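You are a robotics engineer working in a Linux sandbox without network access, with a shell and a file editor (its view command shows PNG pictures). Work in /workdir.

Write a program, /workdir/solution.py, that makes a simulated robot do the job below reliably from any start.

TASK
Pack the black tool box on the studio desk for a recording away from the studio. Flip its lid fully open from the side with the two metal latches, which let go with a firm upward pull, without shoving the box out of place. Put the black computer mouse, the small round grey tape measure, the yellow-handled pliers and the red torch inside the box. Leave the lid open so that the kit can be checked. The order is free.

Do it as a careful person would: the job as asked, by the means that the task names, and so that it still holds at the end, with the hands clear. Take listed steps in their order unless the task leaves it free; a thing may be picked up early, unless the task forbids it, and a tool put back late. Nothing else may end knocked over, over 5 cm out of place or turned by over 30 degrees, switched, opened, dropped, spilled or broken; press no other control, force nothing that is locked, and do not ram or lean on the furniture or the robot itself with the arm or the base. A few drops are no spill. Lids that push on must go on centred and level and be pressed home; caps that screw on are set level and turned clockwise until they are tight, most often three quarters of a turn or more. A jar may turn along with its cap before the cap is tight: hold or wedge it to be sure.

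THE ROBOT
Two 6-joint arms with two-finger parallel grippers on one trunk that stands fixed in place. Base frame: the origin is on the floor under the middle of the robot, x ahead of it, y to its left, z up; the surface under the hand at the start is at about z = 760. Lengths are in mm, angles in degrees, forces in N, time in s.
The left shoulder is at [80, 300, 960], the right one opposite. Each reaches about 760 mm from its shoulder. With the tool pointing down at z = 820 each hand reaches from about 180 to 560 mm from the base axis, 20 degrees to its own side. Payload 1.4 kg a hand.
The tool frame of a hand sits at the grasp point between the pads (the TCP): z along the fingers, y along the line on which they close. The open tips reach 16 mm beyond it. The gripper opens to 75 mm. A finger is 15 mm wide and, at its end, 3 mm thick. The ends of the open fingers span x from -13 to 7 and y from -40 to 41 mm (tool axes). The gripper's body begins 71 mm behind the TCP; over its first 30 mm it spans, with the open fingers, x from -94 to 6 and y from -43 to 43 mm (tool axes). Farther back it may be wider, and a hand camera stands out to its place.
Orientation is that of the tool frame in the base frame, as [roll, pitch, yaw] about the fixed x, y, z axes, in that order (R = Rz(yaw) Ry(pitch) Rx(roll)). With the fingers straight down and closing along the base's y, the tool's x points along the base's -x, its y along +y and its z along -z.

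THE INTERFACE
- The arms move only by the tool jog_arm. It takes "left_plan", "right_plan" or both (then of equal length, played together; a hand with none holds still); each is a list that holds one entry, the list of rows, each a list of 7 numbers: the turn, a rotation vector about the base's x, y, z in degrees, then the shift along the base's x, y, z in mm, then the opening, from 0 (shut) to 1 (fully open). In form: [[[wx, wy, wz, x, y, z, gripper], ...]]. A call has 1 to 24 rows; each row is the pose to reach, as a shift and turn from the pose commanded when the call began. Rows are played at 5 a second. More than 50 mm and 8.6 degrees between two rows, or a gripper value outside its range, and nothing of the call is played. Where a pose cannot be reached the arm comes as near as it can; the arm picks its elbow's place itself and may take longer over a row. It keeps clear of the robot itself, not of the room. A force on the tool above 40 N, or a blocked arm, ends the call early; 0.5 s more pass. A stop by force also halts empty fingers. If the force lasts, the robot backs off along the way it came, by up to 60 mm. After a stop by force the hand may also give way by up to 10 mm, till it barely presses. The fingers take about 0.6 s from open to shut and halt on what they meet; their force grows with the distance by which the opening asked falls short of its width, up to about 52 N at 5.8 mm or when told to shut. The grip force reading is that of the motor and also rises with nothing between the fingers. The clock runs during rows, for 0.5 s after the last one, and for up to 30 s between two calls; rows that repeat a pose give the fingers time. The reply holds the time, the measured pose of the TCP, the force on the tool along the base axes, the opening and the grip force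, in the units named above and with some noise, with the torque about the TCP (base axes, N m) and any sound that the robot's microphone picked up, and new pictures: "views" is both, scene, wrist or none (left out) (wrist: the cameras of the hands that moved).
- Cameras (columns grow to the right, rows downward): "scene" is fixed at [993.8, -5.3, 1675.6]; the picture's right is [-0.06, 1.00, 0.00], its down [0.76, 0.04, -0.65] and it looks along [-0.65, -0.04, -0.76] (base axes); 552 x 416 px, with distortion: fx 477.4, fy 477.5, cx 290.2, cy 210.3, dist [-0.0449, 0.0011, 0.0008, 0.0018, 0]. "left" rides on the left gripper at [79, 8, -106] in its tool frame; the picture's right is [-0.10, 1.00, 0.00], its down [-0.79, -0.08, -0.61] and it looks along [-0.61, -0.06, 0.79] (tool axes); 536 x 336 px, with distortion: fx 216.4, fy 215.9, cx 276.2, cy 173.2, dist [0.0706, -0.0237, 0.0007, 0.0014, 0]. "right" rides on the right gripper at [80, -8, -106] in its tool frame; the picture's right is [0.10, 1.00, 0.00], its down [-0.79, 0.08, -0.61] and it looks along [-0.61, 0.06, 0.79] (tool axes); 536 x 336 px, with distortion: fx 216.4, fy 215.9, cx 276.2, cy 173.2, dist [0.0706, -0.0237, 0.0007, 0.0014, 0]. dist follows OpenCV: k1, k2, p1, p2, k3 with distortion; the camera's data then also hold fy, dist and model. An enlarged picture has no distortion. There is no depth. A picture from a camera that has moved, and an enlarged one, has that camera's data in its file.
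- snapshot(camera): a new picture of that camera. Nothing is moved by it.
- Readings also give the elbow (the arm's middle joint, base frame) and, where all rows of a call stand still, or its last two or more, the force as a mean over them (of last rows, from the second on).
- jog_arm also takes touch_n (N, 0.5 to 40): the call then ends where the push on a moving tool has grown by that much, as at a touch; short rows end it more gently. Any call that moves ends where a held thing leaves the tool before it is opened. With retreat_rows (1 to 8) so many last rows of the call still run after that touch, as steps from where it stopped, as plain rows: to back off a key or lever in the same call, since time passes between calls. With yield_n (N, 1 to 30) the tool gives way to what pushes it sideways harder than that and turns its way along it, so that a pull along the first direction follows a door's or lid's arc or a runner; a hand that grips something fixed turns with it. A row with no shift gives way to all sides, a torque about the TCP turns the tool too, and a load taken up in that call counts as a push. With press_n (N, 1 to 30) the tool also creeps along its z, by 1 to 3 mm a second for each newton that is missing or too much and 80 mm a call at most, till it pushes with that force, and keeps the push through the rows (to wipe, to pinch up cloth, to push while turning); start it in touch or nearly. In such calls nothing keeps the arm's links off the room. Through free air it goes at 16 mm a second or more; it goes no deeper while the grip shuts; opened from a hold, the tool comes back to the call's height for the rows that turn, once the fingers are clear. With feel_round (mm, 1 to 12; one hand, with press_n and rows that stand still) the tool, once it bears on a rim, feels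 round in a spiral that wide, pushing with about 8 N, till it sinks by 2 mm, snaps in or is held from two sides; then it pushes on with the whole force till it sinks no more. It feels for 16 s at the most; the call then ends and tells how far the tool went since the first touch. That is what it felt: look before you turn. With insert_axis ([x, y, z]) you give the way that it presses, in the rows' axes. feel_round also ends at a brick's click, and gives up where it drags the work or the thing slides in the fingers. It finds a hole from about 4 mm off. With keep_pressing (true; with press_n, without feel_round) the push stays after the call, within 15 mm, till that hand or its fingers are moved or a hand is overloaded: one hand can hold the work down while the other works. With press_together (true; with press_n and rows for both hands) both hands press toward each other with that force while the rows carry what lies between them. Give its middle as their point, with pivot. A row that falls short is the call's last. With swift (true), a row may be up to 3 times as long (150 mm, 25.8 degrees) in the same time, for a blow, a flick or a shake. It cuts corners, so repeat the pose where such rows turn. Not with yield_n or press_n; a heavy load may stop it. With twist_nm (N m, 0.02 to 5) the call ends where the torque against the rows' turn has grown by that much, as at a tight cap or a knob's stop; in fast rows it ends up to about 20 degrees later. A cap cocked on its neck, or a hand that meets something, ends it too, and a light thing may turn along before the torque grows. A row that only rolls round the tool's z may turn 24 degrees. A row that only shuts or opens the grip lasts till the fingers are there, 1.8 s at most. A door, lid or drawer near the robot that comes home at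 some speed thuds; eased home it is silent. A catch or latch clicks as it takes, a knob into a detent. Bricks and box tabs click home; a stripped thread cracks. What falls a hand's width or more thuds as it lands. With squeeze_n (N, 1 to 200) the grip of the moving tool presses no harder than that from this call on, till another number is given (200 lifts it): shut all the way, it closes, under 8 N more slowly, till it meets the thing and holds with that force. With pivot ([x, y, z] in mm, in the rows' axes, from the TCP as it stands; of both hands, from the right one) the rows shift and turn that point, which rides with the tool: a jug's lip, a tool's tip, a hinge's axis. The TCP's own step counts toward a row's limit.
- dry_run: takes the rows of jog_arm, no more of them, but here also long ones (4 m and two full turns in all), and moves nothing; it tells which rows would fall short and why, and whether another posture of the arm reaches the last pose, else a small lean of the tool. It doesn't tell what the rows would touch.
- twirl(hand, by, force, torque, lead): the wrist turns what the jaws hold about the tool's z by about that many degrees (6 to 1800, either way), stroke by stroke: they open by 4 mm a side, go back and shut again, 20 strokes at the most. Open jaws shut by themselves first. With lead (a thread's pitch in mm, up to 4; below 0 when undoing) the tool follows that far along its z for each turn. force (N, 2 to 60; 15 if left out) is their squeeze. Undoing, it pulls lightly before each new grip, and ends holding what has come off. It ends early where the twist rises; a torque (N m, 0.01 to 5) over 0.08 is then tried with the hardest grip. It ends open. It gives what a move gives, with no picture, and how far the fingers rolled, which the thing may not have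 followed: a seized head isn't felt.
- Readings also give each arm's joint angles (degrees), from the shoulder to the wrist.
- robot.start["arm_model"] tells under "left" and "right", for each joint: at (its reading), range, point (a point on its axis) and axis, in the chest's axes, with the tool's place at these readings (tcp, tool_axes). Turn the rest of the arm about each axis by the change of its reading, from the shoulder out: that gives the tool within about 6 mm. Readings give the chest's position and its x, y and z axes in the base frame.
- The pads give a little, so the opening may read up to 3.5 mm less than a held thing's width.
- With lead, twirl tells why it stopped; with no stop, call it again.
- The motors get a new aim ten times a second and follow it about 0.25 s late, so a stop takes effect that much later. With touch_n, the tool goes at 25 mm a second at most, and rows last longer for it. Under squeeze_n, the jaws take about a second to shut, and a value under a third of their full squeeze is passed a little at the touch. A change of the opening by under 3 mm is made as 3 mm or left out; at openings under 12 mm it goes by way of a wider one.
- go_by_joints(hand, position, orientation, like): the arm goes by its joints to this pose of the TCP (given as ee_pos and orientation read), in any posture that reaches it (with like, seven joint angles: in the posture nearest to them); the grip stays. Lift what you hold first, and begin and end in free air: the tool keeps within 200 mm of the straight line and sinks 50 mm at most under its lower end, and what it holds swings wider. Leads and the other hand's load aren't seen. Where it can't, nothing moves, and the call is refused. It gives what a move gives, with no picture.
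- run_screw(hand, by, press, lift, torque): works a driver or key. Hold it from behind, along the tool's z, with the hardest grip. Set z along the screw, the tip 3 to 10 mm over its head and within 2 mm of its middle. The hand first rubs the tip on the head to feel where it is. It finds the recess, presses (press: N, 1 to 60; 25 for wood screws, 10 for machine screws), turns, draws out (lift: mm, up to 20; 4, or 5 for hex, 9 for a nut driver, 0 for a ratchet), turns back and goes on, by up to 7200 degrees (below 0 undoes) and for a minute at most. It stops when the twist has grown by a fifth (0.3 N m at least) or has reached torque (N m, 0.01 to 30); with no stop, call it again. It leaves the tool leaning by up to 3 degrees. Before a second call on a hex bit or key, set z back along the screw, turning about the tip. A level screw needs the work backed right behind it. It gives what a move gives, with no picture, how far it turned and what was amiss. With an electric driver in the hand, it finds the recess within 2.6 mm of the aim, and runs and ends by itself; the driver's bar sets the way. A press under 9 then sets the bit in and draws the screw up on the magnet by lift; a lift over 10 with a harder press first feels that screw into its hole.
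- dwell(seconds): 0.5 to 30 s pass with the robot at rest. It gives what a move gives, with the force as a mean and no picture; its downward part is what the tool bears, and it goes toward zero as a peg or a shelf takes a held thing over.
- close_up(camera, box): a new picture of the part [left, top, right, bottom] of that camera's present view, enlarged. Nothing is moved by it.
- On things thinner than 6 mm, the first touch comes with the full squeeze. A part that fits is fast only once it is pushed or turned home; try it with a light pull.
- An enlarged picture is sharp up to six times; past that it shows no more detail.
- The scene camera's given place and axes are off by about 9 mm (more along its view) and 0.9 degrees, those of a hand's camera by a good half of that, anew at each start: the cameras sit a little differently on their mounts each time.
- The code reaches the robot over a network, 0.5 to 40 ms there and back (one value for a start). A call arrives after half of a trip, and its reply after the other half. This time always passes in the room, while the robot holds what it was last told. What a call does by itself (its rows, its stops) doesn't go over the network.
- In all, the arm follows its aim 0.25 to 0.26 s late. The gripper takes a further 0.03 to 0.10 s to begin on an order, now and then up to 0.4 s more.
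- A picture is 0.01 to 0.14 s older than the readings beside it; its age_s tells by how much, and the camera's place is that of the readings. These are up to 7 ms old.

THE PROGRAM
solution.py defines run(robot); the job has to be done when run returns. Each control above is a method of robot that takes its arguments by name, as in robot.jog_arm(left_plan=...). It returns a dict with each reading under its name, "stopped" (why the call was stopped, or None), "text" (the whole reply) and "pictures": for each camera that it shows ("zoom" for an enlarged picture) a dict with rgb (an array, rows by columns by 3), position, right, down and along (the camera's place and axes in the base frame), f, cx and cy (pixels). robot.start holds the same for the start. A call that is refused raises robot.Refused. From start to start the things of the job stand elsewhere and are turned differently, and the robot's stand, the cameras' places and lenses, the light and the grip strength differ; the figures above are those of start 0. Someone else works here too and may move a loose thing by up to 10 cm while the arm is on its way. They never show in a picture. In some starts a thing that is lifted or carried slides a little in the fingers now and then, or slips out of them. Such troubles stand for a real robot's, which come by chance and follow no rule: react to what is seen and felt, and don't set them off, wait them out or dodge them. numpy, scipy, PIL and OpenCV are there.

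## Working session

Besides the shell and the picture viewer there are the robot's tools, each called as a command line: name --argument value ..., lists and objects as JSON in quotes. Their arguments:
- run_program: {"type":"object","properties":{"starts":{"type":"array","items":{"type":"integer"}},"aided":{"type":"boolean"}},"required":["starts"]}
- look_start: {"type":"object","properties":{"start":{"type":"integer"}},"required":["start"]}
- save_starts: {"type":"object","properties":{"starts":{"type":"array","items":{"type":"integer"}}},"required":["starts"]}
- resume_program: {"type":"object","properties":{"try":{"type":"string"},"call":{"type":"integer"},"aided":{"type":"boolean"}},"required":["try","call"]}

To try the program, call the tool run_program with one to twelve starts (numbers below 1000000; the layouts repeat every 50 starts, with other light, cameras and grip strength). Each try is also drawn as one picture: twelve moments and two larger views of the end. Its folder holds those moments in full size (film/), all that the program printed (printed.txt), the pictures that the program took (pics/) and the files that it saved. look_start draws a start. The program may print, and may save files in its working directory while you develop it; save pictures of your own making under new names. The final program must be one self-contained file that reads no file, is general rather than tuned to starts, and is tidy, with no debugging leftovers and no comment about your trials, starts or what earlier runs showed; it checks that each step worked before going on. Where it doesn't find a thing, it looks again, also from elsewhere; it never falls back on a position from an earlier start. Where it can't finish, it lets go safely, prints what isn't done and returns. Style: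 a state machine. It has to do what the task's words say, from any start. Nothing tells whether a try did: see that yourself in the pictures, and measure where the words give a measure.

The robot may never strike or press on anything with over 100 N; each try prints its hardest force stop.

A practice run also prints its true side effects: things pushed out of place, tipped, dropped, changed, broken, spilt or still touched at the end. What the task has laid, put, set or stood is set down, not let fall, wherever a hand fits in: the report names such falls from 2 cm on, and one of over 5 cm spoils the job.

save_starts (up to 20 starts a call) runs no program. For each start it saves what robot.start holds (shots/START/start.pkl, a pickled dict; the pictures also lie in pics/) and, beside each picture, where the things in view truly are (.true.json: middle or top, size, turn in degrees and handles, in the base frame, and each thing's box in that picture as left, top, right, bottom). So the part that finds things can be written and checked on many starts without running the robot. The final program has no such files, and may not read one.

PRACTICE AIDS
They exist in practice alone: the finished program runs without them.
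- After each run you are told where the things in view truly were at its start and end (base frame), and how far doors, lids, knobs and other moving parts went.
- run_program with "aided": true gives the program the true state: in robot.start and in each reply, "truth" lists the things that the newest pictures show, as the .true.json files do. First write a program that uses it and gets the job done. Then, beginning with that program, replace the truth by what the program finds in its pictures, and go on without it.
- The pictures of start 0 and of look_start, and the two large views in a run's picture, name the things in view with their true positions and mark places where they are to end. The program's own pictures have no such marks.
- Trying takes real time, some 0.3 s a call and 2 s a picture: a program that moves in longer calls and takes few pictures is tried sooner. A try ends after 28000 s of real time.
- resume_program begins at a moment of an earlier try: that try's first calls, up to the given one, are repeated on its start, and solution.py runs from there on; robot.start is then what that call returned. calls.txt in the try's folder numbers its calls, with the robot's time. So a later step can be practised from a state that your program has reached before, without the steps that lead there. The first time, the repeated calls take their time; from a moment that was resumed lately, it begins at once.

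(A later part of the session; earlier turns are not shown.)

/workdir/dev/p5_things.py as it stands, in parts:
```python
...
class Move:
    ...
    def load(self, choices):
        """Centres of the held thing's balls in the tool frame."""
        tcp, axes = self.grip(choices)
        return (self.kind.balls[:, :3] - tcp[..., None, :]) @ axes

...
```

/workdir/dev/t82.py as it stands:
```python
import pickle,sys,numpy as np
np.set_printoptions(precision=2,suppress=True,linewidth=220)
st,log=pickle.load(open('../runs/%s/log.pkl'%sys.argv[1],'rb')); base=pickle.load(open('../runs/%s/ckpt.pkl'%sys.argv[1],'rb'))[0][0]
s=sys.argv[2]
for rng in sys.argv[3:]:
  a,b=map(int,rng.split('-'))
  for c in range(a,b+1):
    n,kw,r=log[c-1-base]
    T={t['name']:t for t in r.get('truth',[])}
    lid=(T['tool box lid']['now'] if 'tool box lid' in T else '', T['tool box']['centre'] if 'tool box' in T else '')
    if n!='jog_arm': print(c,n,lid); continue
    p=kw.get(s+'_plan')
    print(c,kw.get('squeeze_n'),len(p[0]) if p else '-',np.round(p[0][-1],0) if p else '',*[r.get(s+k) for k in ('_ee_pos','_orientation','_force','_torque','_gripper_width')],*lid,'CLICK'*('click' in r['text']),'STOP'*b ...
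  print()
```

View /workdir/view/v.png

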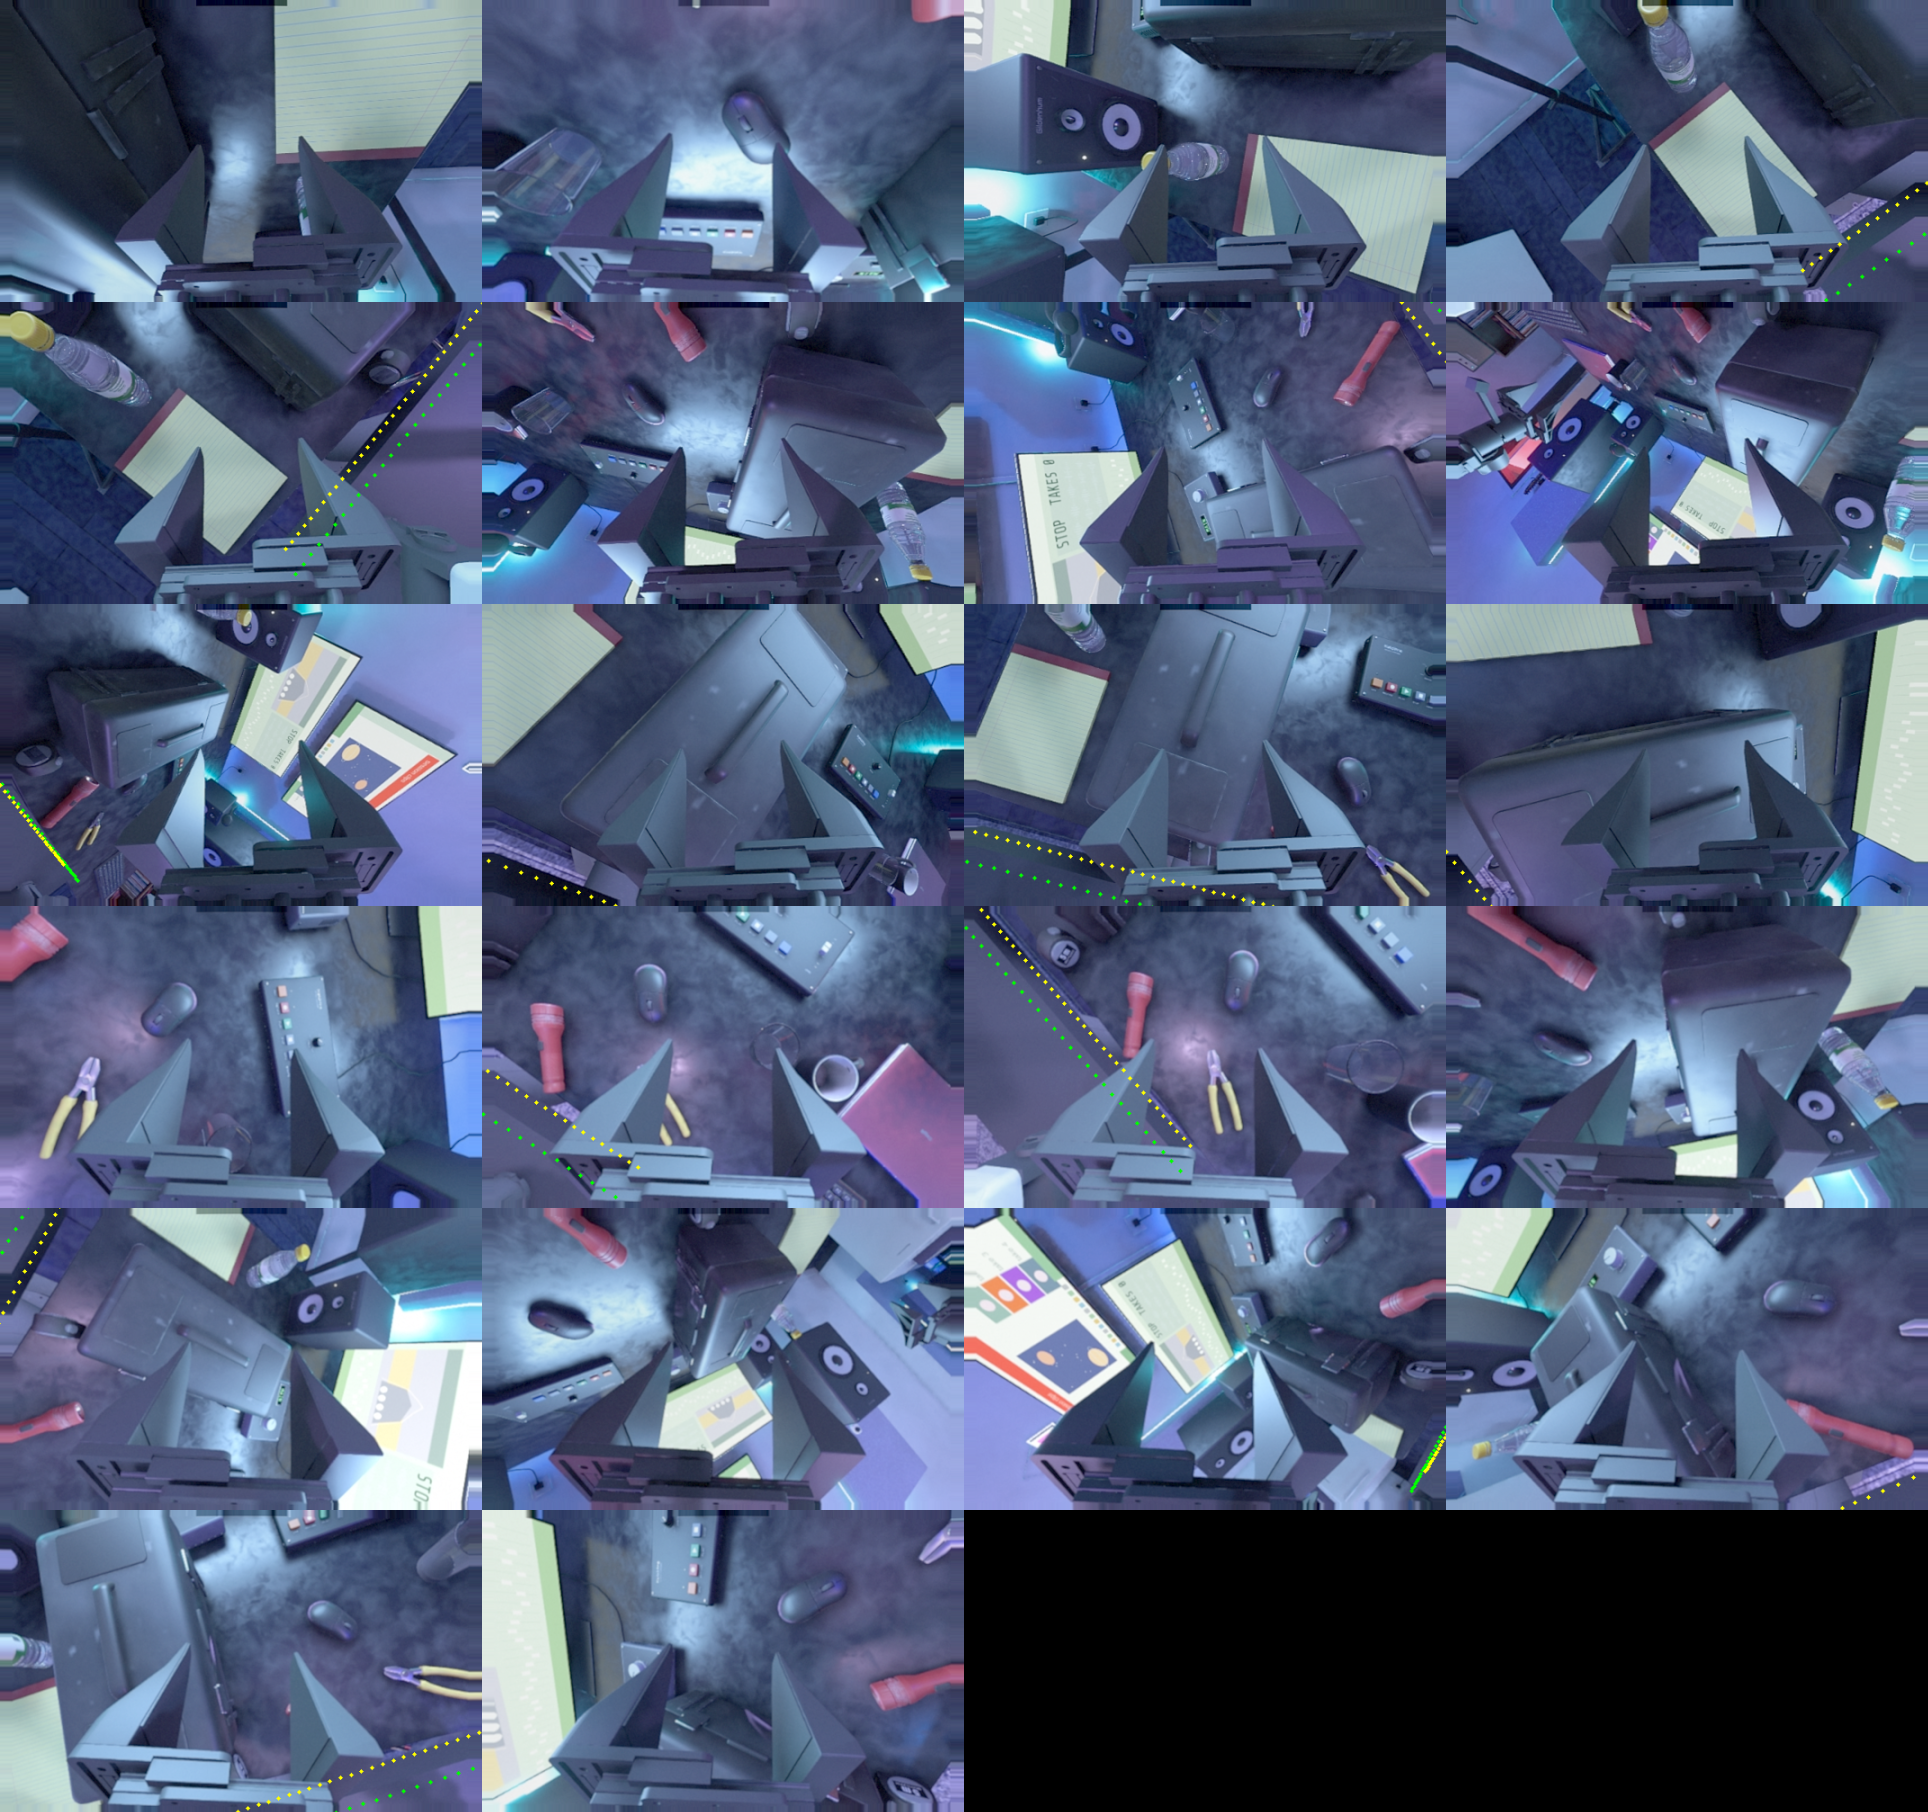

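```bash
cd /workdir/dev; export OMP_NUM_THREADS=1 OPENBLAS_NUM_THREADS=1; python3 t82.py 066_start94 left 56-154 226-234 | cut -c1-215 | sed 's/\[\([^]]*\)\] \([0-9.]*\) \(-\?[0-9.]*\) \[/ \2 \3 [/' ; python3 - <<'E'
import pickle
st,log=pickle.load(open('../runs/066_start94/log.pkl','rb'))
for c in (60,72,73,78,82,98,132,135,139,140,141): print(c,log[c-1][2].get('left_joint angles'))
print([j['range'] for j in st['arm_model']['left']['joints']] if 'joints' in st['arm_model']['left'] else st['arm_model']['left'])
E
```

```text
56 None 1 [ 0. -1.  0.  1.  2.  9.  1.] [474.9, 99.3, 974.6] [176.1, 13.0, 176.5] [-1.6, 0.7, -2.2]  50.0 -0.0 [480.0, 91.0, 821.0]  
57 200 3 [0. 0. 0. 0. 0. 0. 1.] [475.1, 99.2, 974.9] [176.1, 13.0, 176.5] [0.7, -0.4, -1.7]  50.0 -0.0 [480.0, 91.0, 821.0]  
58 200 8 [ -2.   0.  -0.   7.   2. -19.   1.] [482.1, 101.7, 968.1] [178.0, 14.1, 177.1] [-4.8, 1.9, -1.3]  50.0 -0.0 [480.0, 91.0, 821.0]  
59 200 4 [  0.   1.   0.   2.  -0. -13.   0.] [484.9, 100.7, 956.5] [178.2, 13.7, 177.1] [-2.7, 0.8, -0.3]  29.0 -0.0 [480.0, 91.0, 822.0]  
60 2 5 [  2.   4.  -0.  -9.   4. -22.   0.] [483.0, 99.2, 953.4] [178.6, 13.2, 176.9] [3.4, -3.2, 8.4]  23.4 -0.0 [480.0, 91.0, 822.0]  
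61 200 3 [0. 0. 0. 0. 0. 0. 0.] [483.6, 98.7, 953.6] [178.4, 13.1, 176.5] [-1.4, 0.2, 5.7]  22.0 -0.0 [480.0, 91.0, 822.0]  
62 200 5 [ -7. -13.  -1.  21. -14.  85.   0.] [486.0, 97.1, 959.3] [178.5, 12.6, 176.4] [3.6, -2.8, -13.6]  22.0 0.1 [477.0, 93.0, 823.0]  
63 200 2 [-0. -0.  0. -2.  2.  3.  0.] [485.0, 98.3, 958.1] [178.4, 12.3, 176.3] [2.0, -2.3, -13.6]  21.7 0.1 [477.0, 94.0, 822.0]  
64 200 2 [-0. -0.  0. -1.  1.  4.  0.] [484.5, 98.7, 958.1] [178.3, 12.3, 176.4] [3.3, -2.1, -14.8]  21.7 0.1 [476.0, 94.0, 822.0]  
65 200 2 [-0. -0.  0. -1.  1.  4.  0.] [481.8, 100.3, 958.6] [178.2, 12.1, 176.2] [-1.3, 0.6, -19.4]  21.7 0.1 [474.0, 96.0, 822.0]  
66 200 2 [-0. -1.  0.  1. -0.  4.  0.] [480.3, 102.3, 962.7] [178.2, 12.1, 176.3] [-13.3, 5.8, -22.5]  21.7 0.1 [473.0, 97.0, 827.0]  
67 200 2 [-0. -0. -0.  2. -2.  1.  0.] [480.8, 101.7, 965.5] [178.5, 12.6, 176.4] [0.4, -0.2, -16.4]  21.7 0.1 [474.0, 97.0, 830.0]  
68 200 2 [-0. -0. -0.  2. -2. -1.  0.] [483.4, 99.8, 971.5] [178.8, 13.2, 176.4] [5.8, -3.3, -12.6]  21.7 0.1 [477.0, 95.0, 835.0]  
69 200 2 [ 0.  1. -0.  1. -1. -5.  0.] [482.7, 100.2, 965.6] [178.5, 12.7, 176.3] [-0.9, 0.5, -16.3]  21.7 0.1 [476.0, 96.0, 829.0]  
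70 14 3 [  4.   8.  -0. -12.   6. -44.   0.] [479.8, 100.6, 958.5] [178.1, 10.8, 176.1] [-6.4, 1.4, -8.1]  22.0 0.0 [472.0, 96.0, 822.0]  
71 14 9 [ -1.   0.   0.  -2.   3. -12.   0.] [475.2, 102.3, 955.4] [179.4, 11.7, 176.4] [2.6, -3.7, -1.0]  22.0 -0.0 [472.0, 96.0, 822.0]  
72 14 3 [-0.  0.  0.  0.  0.  0.  0.] [475.2, 102.3, 955.3] [179.4, 11.7, 176.4] [4.3, -4.1, -1.4]  22.0 0.0 [472.0, 96.0, 822.0]  
73 200 3 [0. 0. 0. 0. 0. 0. 1.] [474.9, 101.9, 955.6] [179.2, 11.6, 176.3] [-3.1, 0.7, -1.7]  50.0 -0.0 [472.0, 96.0, 822.0]  
74 200 4 [  3.   1.   1. -14.  -0.  -6.   1.] [473.3, 100.8, 961.5] [176.4, 9.8, 176.4] [1.2, 1.8, 0.7]  50.0 -0.0 [472.0, 96.0, 822.0]  
75 200 4 [  0.   1.  -0.   3.   0. -16.   0.] [471.6, 101.9, 956.6] [176.0, 9.4, 176.7] [-4.7, 3.1, 1.5]  29.0 -0.0 [472.0, 96.0, 822.0]  
76 2 5 [-0. -0. -0.  0.  0.  0.  0.] [471.6, 100.3, 956.6] [176.2, 9.7, 176.1] [-4.6, 2.5, 1.3]  22.0 -0.0 [472.0, 96.0, 822.0]  
77 18 3 [0. 0. 0. 0. 0. 0. 0.] [471.6, 100.6, 956.5] [176.2, 9.6, 176.1] [-3.7, 2.2, 1.4]  22.0 -0.0 [472.0, 96.0, 822.0]  
78 18 5 [-5.  1. -0.  2.  2. 34.  0.] [473.2, 100.9, 958.0] [177.4, 8.8, 176.1] [11.0, -7.3, 3.2]  22.0 -0.0 [472.0, 96.0, 822.0]  
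79 18 5 [-2. -2.  0.  1.  0. 13.  0.] [473.1, 100.9, 957.6] [178.3, 9.1, 176.2] [-3.1, -0.2, -5.6]  22.0 0.0 [472.0, 96.0, 822.0]  
80 18 5 [-0. -0.  0.  1. -1.  3.  0.] [473.9, 100.6, 958.3] [178.3, 9.0, 176.3] [1.6, -2.0, -4.8]  22.0 0.0 [472.0, 96.0, 822.0]  
81 18 5 [-1. -0. -0. -0.  0.  1.  0.] [473.7, 100.8, 958.2] [178.9, 8.8, 176.4] [0.7, -1.7, -4.8]  22.0 0.0 [472.0, 96.0, 822.0]  
82 14 2 [  5.   3.  -0.  -1.  -5. -25.   0.] [473.0, 99.2, 958.6] [177.6, 8.9, 175.9] [9.6, -4.9, 4.5]  22.0 -0.0 [472.0, 96.0, 822.0]  
83 14 5 [ 1. -0.  1. -3.  5. -1.  0.] [473.5, 101.4, 959.3] [176.8, 10.6, 175.9] [2.7, -1.6, 1.0]  22.0 -0.0 [472.0, 96.0, 822.0]  
84 14 3 [0. 0. 0. 0. 0. 0. 0.] [471.7, 102.5, 956.5] [176.6, 10.0, 175.9] [-6.8, 3.1, -6.0]  22.0 -0.0 [472.0, 96.0, 822.0]  
85 200 3 [0. 0. 0. 0. 0. 0. 1.] [471.6, 102.0, 958.1] [176.6, 10.0, 176.2] [-3.2, 0.3, -1.6]  50.0 -0.0 [472.0, 96.0, 822.0]  
86 200 11 [ 0. -2. -0. -2. -3. -8.  1.] [467.6, 103.6, 953.9] [175.9, 11.5, 176.6] [2.2, -0.3, 3.2]  50.0 -0.0 [472.0, 96.0, 822.0]  
87 200 4 [  0.   1.  -0.   3.   0. -16.   0.] [468.6, 103.2, 953.8] [175.9, 12.1, 176.6] [0.3, 0.1, 7.5]  29.0 -0.0 [472.0, 96.0, 822.0]  
88 2 5 [  2.   4.  -0.  -9.   5. -21.   0.] [468.1, 103.9, 953.1] [175.6, 11.9, 176.5] [1.0, 0.4, 13.5]  25.2 -0.0 [472.0, 96.0, 822.0]  
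89 200 3 [0. 0. 0. 0. 0. 0. 0.] [468.4, 103.3, 953.4] [175.7, 11.8, 175.9] [-2.0, 1.3, 11.4]  21.7 -0.0 [472.0, 96.0, 822.0]  
90 200 24 [ -7. -17.   0.  41. -19. 110.   0.] [486.0, 93.1, 972.9] [175.6, 14.1, 176.6] [-10.5, 4.2, -15.9]  21.7 0.1 [487.0, 88.0, 837.0]  
91 200 3 [-1. -2.  0.  7. -3.  5.  0.] [491.0, 90.6, 953.9] [175.0, 13.0, 176.7] [13.0, -7.0, -12.1]  22.0 0.0 [488.0, 88.0, 822.0]  
92 200 2 [ -0.  -0.   0. -14.   9.  22.   0.] [478.7, 98.1, 984.6] [175.4, 13.8, 176.8] [-3.3, 0.8, -18.1]  21.7 0.1 [466.0, 99.0, 842.0]  
93 200 2 [ 0.  1.  0. -4.  3.  0.  0.] [476.1, 100.4, 993.4] [175.8, 15.2, 177.0] [-14.5, 7.4, -22.9]  21.7 0.1 [458.0, 104.0, 843.0]  
94 200 2 [ 1.  1.  0. -1.  1. -6.  0.] [477.8, 99.8, 989.1] [175.8, 15.2, 177.0] [-8.6, 4.8, -20.0]  21.7 0.1 [463.0, 102.0, 841.0]  
95 200 2 [ 0.  1.  0. -2.  1. -4.  0.] [474.2, 101.5, 989.5] [175.2, 14.0, 176.9] [1.8, -2.1, -14.0]  21.7 0.1 [465.0, 100.0, 849.0]  
96 None -  [474.1, 101.6, 989.3] [175.2, 14.0, 176.9] [3.6, -1.4, -12.4]  21.7 0.1 [465.0, 101.0, 849.0]  
97 None -  [474.1, 101.6, 989.2] [175.2, 13.9, 176.9] [1.6, -1.6, -13.5]  21.7 0.1 [465.0, 101.0, 849.0]  
98 None 3 [ -1.  14.  -1. -15.   1. -75.   0.] [486.4, 93.0, 981.9] [-178.4, 15.2, 179.0] [-1.3, -1.8, 0.2]  22.0 8.4 [472.0, 83.0, 822.0]  
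99 snapshot (8.4, [472.0, 83.0, 822.0])
100 None -  [474.5, 92.7, 964.3] [-179.2, 10.6, 178.2] [-13.4, 3.5, -8.4]  22.0 2.5 [471.0, 84.0, 822.0]  
101 14 2 [ -0.  -3.   1.   2. -10.   9.   0.] [473.3, 90.8, 964.7] [179.7, 10.8, 178.1] [-4.7, 2.8, -4.1]  22.0 2.5 [471.0, 84.0, 822.0]  
102 14 8 [  5.   0.   0.  -2.  15. -18.   0.] [470.9, 94.6, 961.7] [178.0, 12.1, 177.7] [2.8, -2.2, 4.3]  22.0 2.2 [471.0, 84.0, 822.0]  
103 14 3 [-0.  0. -0.  0.  0.  0.  0.] [470.9, 94.6, 961.7] [178.0, 12.1, 177.7] [2.5, -2.5, 3.4]  22.0 2.2 [471.0, 84.0, 822.0]  
104 200 3 [0. 0. 0. 0. 0. 0. 1.] [471.1, 99.6, 958.3] [177.0, 12.2, 177.9] [0.0, -2.0, 1.7]  50.0 2.3 [471.0, 84.0, 822.0]  
105 200 2 [  0.   1.   0.  -0. -13. -13.   1.] [470.6, 96.3, 959.1] [175.8, 12.3, 177.5] [-6.4, 4.9, 1.5]  49.7 2.1 [471.0, 84.0, 822.0]  
106 200 4 [  0.   1.  -0.   1.   1. -10.   0.] [471.7, 92.0, 957.1] [176.7, 12.6, 177.9] [-7.2, 4.2, 4.5]  28.7 1.9 [471.0, 84.0, 822.0]  
107 2 5 [0. 0. 0. 0. 0. 0. 0.] [471.7, 91.2, 957.3] [176.8, 12.7, 177.8] [-1.0, 0.6, 7.5]  26.2 1.8 [471.0, 84.0, 822.0]  
108 18 3 [0. 0. 0. 0. 0. 0. 0.] [472.5, 93.4, 957.2] [176.3, 12.8, 177.7] [3.9, -2.9, 10.1]  22.0 1.8 [471.0, 84.0, 822.0]  
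109 18 5 [-6. -4.  0.  2.  3. 44.  0.] [472.5, 94.2, 958.4] [179.6, 12.4, 178.4] [1.5, -2.9, -4.8]  22.0 2.6 [471.0, 84.0, 822.0]  
110 18 5 [-2. -1.  0.  1.  0.  7.  0.] [472.1, 95.7, 960.2] [-179.1, 12.5, 178.8] [4.1, -2.8, -4.7]  22.0 3.8 [471.0, 84.0, 822.0]  
111 18 5 [-2. -1. -0.  1.  1.  5.  0.] [472.0, 97.3, 962.5] [-177.9, 12.2, 179.1] [4.6, -3.9, -4.4]  22.0 5.1 [471.0, 84.0, 822.0]  
112 18 5 [-2.  0. -0.  0.  1.  2.  0.] [471.5, 99.6, 965.0] [-176.1, 12.2, 179.6] [5.9, -3.8, -4.2]  22.0 7.0 [471.0, 84.0, 822.0]  
113 14 2 [  3.   3.  -0.  -4.  -3. -23.   0.] [470.9, 97.8, 963.2] [-177.4, 12.6, 179.1] [0.6, -0.6, -1.8]  22.0 6.0 [471.0, 84.0, 822.0]  
114 14 7 [  7.   1.   1.  -3.  -2. -15.   0.] [472.1, 92.0, 959.0] [177.1, 12.6, 177.5] [-4.7, 3.5, -0.4]  22.0 2.2 [471.0, 84.0, 822.0]  
115 14 3 [-0.  0. -0.  0.  0.  0.  0.] [472.1, 92.0, 959.1] [177.1, 12.6, 177.5] [-2.8, 1.5, -0.6]  22.0 2.2 [471.0, 84.0, 822.0]  
116 200 2 [ 1.  0. -1. -0. -3. -0.  0.] [472.4, 91.3, 958.9] [176.6, 12.4, 177.2] [1.2, 2.0, 2.0]  21.7 2.0 [471.0, 84.0, 822.0]  
117 200 2 [ 1.  1. -1.  5. 12. -9.  0.] [474.4, 93.2, 959.7] [176.3, 12.0, 177.4] [-1.8, -0.2, 4.5]  21.7 2.0 [471.0, 84.0, 822.0]  
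118 200 2 [-0. -0.  1.  3.  5. -0.  0.] [474.6, 93.8, 959.5] [176.3, 11.9, 177.4] [-7.9, 0.4, 2.7]  21.7 2.1 [471.0, 84.0, 822.0]  
119 200 2 [-0. -0.  1.  2.  4. -0.  0.] [475.0, 94.0, 959.9] [176.5, 11.9, 177.6] [-3.5, -3.6, 5.1]  21.7 2.2 [471.0, 84.0, 822.0]  
120 200 2 [-0. -0.  1.  2.  4. -0.  0.] [474.6, 94.5, 959.9] [177.1, 11.7, 177.8] [-0.5, -5.5, 7.1]  21.7 2.3 [471.0, 84.0, 822.0]  
121 200 2 [ -1.   2.  -1. -14. -23.   1.   0.] [473.8, 91.0, 960.3] [176.9, 11.4, 177.4] [6.6, -3.9, 7.2]  21.7 2.0 [471.0, 84.0, 822.0]  
122 200 3 [0. 0. 0. 0. 0. 0. 1.] [473.5, 98.5, 960.3] [175.2, 11.3, 177.4] [0.2, 1.0, 6.2]  49.7 1.9 [471.0, 84.0, 822.0]  
123 200 5 [-1. -3. -1.  4.  2.  7.  1.] [472.2, 99.0, 959.6] [175.4, 12.0, 177.5] [-1.8, 1.2, 2.5]  49.7 2.1 [471.0, 84.0, 822.0]  
124 200 4 [  0.   1.   0.   3.   0. -13.   0.] [473.8, 94.9, 957.5] [176.9, 12.5, 177.5] [-3.0, 1.2, 5.0]  28.7 2.0 [471.0, 84.0, 822.0]  
125 2 5 [  2.   4.  -0.  -9.   4. -22.   0.] [472.8, 93.0, 956.2] [177.2, 12.4, 177.5] [-1.3, -0.8, 12.3]  22.0 1.6 [471.0, 84.0, 822.0]  
126 200 3 [0. 0. 0. 0. 0. 0. 0.] [473.3, 92.9, 956.5] [177.1, 12.2, 177.4] [-1.9, 1.6, 12.4]  21.7 1.6 [471.0, 84.0, 822.0]  
127 200 23 [ -9. -19.  -1.  41. -15. 116.   0.] [495.0, 82.6, 998.4] [-178.7, 18.5, 177.8] [-2.4, 0.6, -10.0]  22.0 11.4 [481.0, 80.0, 831.0]  
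128 200 2 [  2.   4.   1. -11.  12. -11.   0.] [487.2, 94.1, 981.0] [179.3, 14.0, 178.0] [-1.7, 1.4, -10.0]  22.0 11.1 [478.0, 85.0, 828.0]  
129 200 2 [ 0.  0. -0. -6.  2.  5.  0.] [490.2, 93.5, 994.4] [-179.5, 17.3, 179.0] [-9.1, 5.5, -17.3]  22.0 10.0 [471.0, 89.0, 826.0]  
130 None -  [483.6, 96.0, 990.6] [179.7, 14.9, 178.7] [0.0, -0.3, -10.5]  22.0 12.5 [471.0, 89.0, 829.0]  
131 None -  [483.6, 96.0, 990.6] [179.7, 14.9, 178.7] [0.5, 0.2, -10.1]  22.0 12.5 [471.0, 89.0, 829.0]  
132 None 4 [ -1.  12.  -1. -17.  -0. -58.   0.] [486.8, 86.9, 1016.4] [-175.6, 19.5, 178.8] [-8.6, 0.8, 6.2]  21.7 30.8 [472.0, 35.0, 822.0]  
133 snapshot (30.7, [472.0, 35.0, 822.0])
134 None -  [478.8, 79.8, 994.7] [-174.6, 14.8, 179.2] [-11.1, 0.8, -0.3]  22.0 24.2 [472.0, 35.0, 822.0]  
135 14 3 [ -4.  -8.   1.   6. -25.  41.   0.] [477.9, 75.4, 994.5] [-175.1, 15.4, 179.1] [-4.5, 3.3, -8.6]  22.4 23.5 [472.0, 35.0, 822.0]  
136 14 8 [  9.   6.   1.   9.  24. -58.   0.] [489.3, 66.2, 963.6] [-177.3, 14.0, 178.4] [5.9, -8.7, 6.2]  22.4 2.4 [478.0, 58.0, 822.0]  
137 14 3 [-0. -0. -0.  0.  0.  0.  0.] [489.6, 66.1, 964.1] [-177.3, 14.1, 178.4] [3.4, -8.4, 5.7]  22.0 2.4 [478.0, 58.0, 822.0]  
138 200 3 [0. 0. 0. 0. 0. 0. 1.] [493.8, 79.6, 963.4] [-179.7, 14.3, 178.9] [5.6, -6.4, 7.1]  50.8 2.3 [478.0, 59.0, 822.0]  
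139 200 15 [ -1.  -4.   0.  11. -38. -13.   1.] [501.2, 72.3, 962.6] [176.9, 17.9, 178.8] [-1.3, 3.2, 7.0]  50.0 1.8 [478.0, 59.0, 822.0]  
140 200 3 [ 0.  1. -0.  1.  2. -7.  0.] [502.5, 63.5, 962.7] [177.6, 18.9, 178.7] [-2.3, 1.0, 7.4]  29.0 2.0 [478.0, 59.0, 822.0]  
141 2 5 [-0. -0. -0.  0.  0.  0.  0.] [508.1, 57.6, 972.9] [179.7, 21.2, 178.8] [-3.8, 3.1, -0.1]  22.8 -0.0 [478.0, 60.0, 822.0] CLICK STOP
142 18 3 [ 0. -0.  0.  2. -1. -4.  0.] [506.3, 58.3, 961.9] [178.7, 19.8, 177.8] [3.9, -2.2, 0.3]  22.0 -0.0 [478.0, 60.0, 822.0]  
143 18 5 [-7. -4. -1.  7.  2. 33.  0.] [514.9, 57.5, 1002.5] [-172.5, 25.4, -179.2] [-12.8, 5.8, -9.6]  22.4 -0.0 [470.0, 67.0, 822.0]  
144 14 2 [-3. -6. -1.  8. -8. 33.  0.] [508.2, 60.5, 992.8] [-173.7, 23.1, -180.0] [-13.4, 6.4, -20.0]  22.0 0.1 [469.0, 67.0, 822.0]  
145 14 10 [  9.   9.   1. -14.   6. -63.   0.] [489.6, 69.3, 959.7] [178.1, 15.4, 177.0] [9.5, -4.5, 2.9]  22.0 -0.0 [471.0, 68.0, 822.0]  
146 14 3 [0. 0. 0. 0. 0. 0. 0.] [492.4, 67.8, 963.3] [178.5, 16.4, 177.2] [8.9, -3.9, 3.6]  22.0 -0.0 [471.0, 68.0, 822.0]  
147 18 2 [  2.   4.  -1. -15.   8.  -2.   0.] [494.2, 67.1, 964.9] [178.6, 16.9, 177.0] [5.6, -3.6, -0.1]  22.0 -0.0 [471.0, 68.0, 822.0]  
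148 18 22 [-1. -2. -1. -2. 29. -2.  0.] [483.9, 81.9, 955.6] [-179.1, 17.1, 177.1] [6.5, -7.1, -0.9]  22.0 -0.0 [472.0, 73.0, 822.0]  
149 18 2 [-0. -0.  1.  6.  7. -0.  0.] [486.3, 87.4, 956.0] [-178.9, 16.8, 177.4] [8.6, -9.4, -0.4]  22.0 0.0 [474.0, 79.0, 822.0]  
150 18 2 [-0. -0.  1.  5.  4. -0.  0.] [488.1, 91.3, 955.7] [-178.9, 16.7, 177.7] [2.8, -6.2, -2.0]  22.0 0.0 [476.0, 83.0, 822.0]  
151 18 2 [ -1.   5.  -1. -18. -12. -18.   0.] [486.9, 90.9, 955.7] [-178.8, 16.5, 177.7] [0.7, -1.3, -0.1]  22.0 -0.0 [476.0, 83.0, 822.0]  
152 18 3 [0. 0. 0. 0. 0. 0. 1.] [485.3, 92.0, 955.5] [-179.0, 16.0, 177.7] [-1.6, -0.1, -1.2]  50.0 -0.0 [476.0, 83.0, 822.0]  
153 18 10 [  5.   2.  -0. -17.   4.  25.   1.] [468.5, 99.1, 982.3] [176.5, 13.3, 177.0] [0.3, -0.2, -0.3]  50.0 -0.0 [476.0, 83.0, 822.0]  
154 snapshot (-0.0, [476.0, 83.0, 822.0])

226 200 2 [  2.   3.   0. -12.   8.  -5.   0.] [484.9, 95.6, 961.5] [179.1, 10.7, 178.1] [15.1, -7.7, -12.3]  22.0 0.1 [477.0, 92.0, 822.0]  
227 200 2 [-1. -1.  0. -8.  5. 18.  0.] [473.6, 103.2, 995.1] [179.8, 12.1, 178.4] [-8.1, 2.7, -18.1]  21.7 0.1 [470.0, 97.0, 858.0]  
228 None -  [475.1, 102.2, 992.8] [179.9, 12.3, 178.4] [3.8, -3.3, -13.8]  21.7 0.1 [467.0, 99.0, 849.0]  
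229 None 4 [ -0.  13.  -1. -12.   1. -75.   0.] [481.3, 82.4, 1012.8] [-170.7, 15.8, -179.9] [-11.1, 2.6, -7.6]  22.0 28.2 [467.0, 36.0, 822.0]  STOP
230 snapshot (28.2, [467.0, 36.0, 822.0])
231 None -  [473.7, 86.5, 1000.7] [-172.0, 13.2, 179.7] [-14.2, 5.2, -14.6]  22.0 28.1 [467.0, 36.0, 822.0]  
232 14 2 [-2. -1. -0. -2.  0. 12.  0.] [472.2, 89.7, 1002.2] [-172.0, 13.1, 179.7] [-4.2, 0.6, -9.9]  22.0 29.7 [467.0, 36.0, 822.0]  
233 14 10 [  9.   3.   1.  -3.  21. -56.   0.] [472.4, 84.4, 986.0] [-172.9, 15.3, 179.2] [1.4, -5.5, 1.9]  22.4 20.6 [471.0, 44.0, 822.0]  
234 14 3 [ 0. -0. -0.  0.  0.  0.  0.] [472.4, 84.4, 985.8] [-172.9, 15.3, 179.2] [-1.4, -4.4, 2.2]  22.4 20.6 [471.0, 44.0, 822.0]  

60 [25.6, 47.4, 0.0, 42.9, 78.1, 96.3, 22.1]
72 [25.2, 46.0, 0.0, 44.9, 78.5, 94.8, 21.3]
73 [25.3, 46.2, 0.0, 44.4, 78.9, 95.0, 21.3]
78 [25.8, 53.0, 0.0, 31.5, 88.3, 95.7, 21.7]
82 [25.9, 53.1, 0.0, 31.1, 88.4, 95.5, 21.6]
98 [25.4, 48.1, 0.0, 35.1, 82.4, 94.7, 23.6]
132 [25.8, 45.6, 0.0, 31.7, 83.1, 93.9, 23.1]
135 [26.8, 47.2, 0.0, 33.7, 83.1, 92.2, 24.9]
139 [28.7, 60.4, 0.0, 16.1, 88.9, 101.0, 26.6]
140 [29.5, 60.4, 0.0, 16.2, 87.7, 100.9, 27.0]
141 [29.5, 58.0, 0.0, 19.0, 84.3, 100.2, 26.7]
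{'at': [0.23, 26.84, 0.0, 92.31, 60.96, 89.61, -0.34], 'range': [[-148.0, 173.0], [-88.0, 118.0], [0.0, 0.0], [2.0, 175.0], [-88.0, 88.0], [2.0, 178.0], [-118.0, 118.0]], 'point': [[60.0, 300.0, -40.9], [80.0, 299.9, 0.0], [80.0, 299.9, 0.0], [199.2, 299.4, 235.6], [442.4, 298.4, 168.6], [481.7, 298.3, 94.6], [442.2, 298.2, 59.3]], 'axis': [[0.0, 0.0, -1.0], [0.0041, 1.0, 0.0], [0.0, 0.0, 0.0], [0.0041, 1.0, 0.0], [0.0041, 1.0, 0.0], [1.0, -0.0041, -0.0019], [0.0019, 0.0067, 1.0]], 'slides': [False, False, False, False, False, False, False], 'tcp': [397.9, 297.8, -71.6], 'tool_axes': [[-1.0, 0.0101, 0.0018], [0.01, 0.9999, -0.0067], [-0.0019, -0.0067, -1.0]]}
```

```bash
cd /workdir; ls; ls dev | head -200 | tr '\n' ' '; wc -l dev/p*.py; cat dev/build.sh dev/final.sh dev/state.py
```

```text
__pycache__
dev
pics
runs
shots
solution.py
start0
view
boxD.pkl boxP.pkl build.sh common.py data.py dry.py eps.py fake.py feas.py feas2.py final.sh final_058.py kin.py lib0.py mkck.py mkstate.py mont.py off.py ov_arm.py p0_head.py p1_kin.py p2_eye.py p2b_cal.py p2c_find.py p3_arm.py p4_box.py p4_old.bak p4_old2.bak p4_old3.bak p5_old.bak p5_old2.bak p5_things.py p6_job.py p6_old.bak p6_old2.bak p6_old3.bak p6_old4.bak p6_old5.bak probe_bot.py probe_latch.py sfm.py sim.py sim2.py sim3.py sim4.py state.py sub.py sv.py t1.py t10.py t100.py t101.py t102.py t103.py t104.py t105.py t106.py t107.py t108.py t11.py t12.py t13.py t14.py t15.py t16.py t17.py t18.py t19.py t2.py t20.py t21.py t22.py t23.py t24.py t25.py t3.py t30.py t31.py t32.py t33.py t34.py t35.py t36.py t37.py t38.py t39.py t4.py t40.py t41.py t42.py t43.py t44.py t45.py t46.py t47.py t48.py t5.py t50.py t51.py t52.py t53.py t54.py t55.py t56.py t57.py t58.py t59.py t6.py t60.py t61.py t62.py t63.py t64.py t65.py t66.py t67.py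 t68.py t69.py t7.py t70.py t71.py t72.py t73.py t74.py t75.py t76.py t77.py t78.py t79.py t8.py t80.py t81.py t82.py t83.py t84.py t85.py t86.py t87.py t88.py t89.py t9.py t90.py t91.py t92.py t93.py t94.py t95.py t96.py t97.py t98.py t99.py tail_lid.py tail_log.py tail_res.py x1.py x10.py x11.py x12.py x13.py x14.py x15.py x2.py x3.py x4.py x5.py x6.py x7.py x7lib.py x8.py x9.py x_dry.py x_dry2.py      8 dev/p0_head.py
   320 dev/p1_kin.py
   130 dev/p2_eye.py
    98 dev/p2b_cal.py
   162 dev/p2c_find.py
   173 dev/p3_arm.py
   255 dev/p4_box.py
   261 dev/p5_things.py
   609 dev/p6_job.py
    51 dev/probe_bot.py
    40 dev/probe_latch.py
  2107 total
#!/bin/sh
# usage: build.sh [dev tails...]
cd /workdir/dev; cat p1_kin.py p2_eye.py p2b_cal.py p2c_find.py p3_arm.py p4_box.py $(ls p5_*.py 2>/dev/null) p6_job.py "$@" > ../solution.py
#!/bin/sh
cd /workdir/dev; cat p0_head.py p1_kin.py p2_eye.py p2b_cal.py p2c_find.py p3_arm.py p4_box.py p5_things.py p6_job.py | grep -v '#D$' > ../solution.py
python3 -m py_compile ../solution.py && grep -n 'note(\|watch(\|truth\|#D' ../solution.py; wc -l ../solution.py
VERBOSE=1; DEV_PATIENCE=12
```

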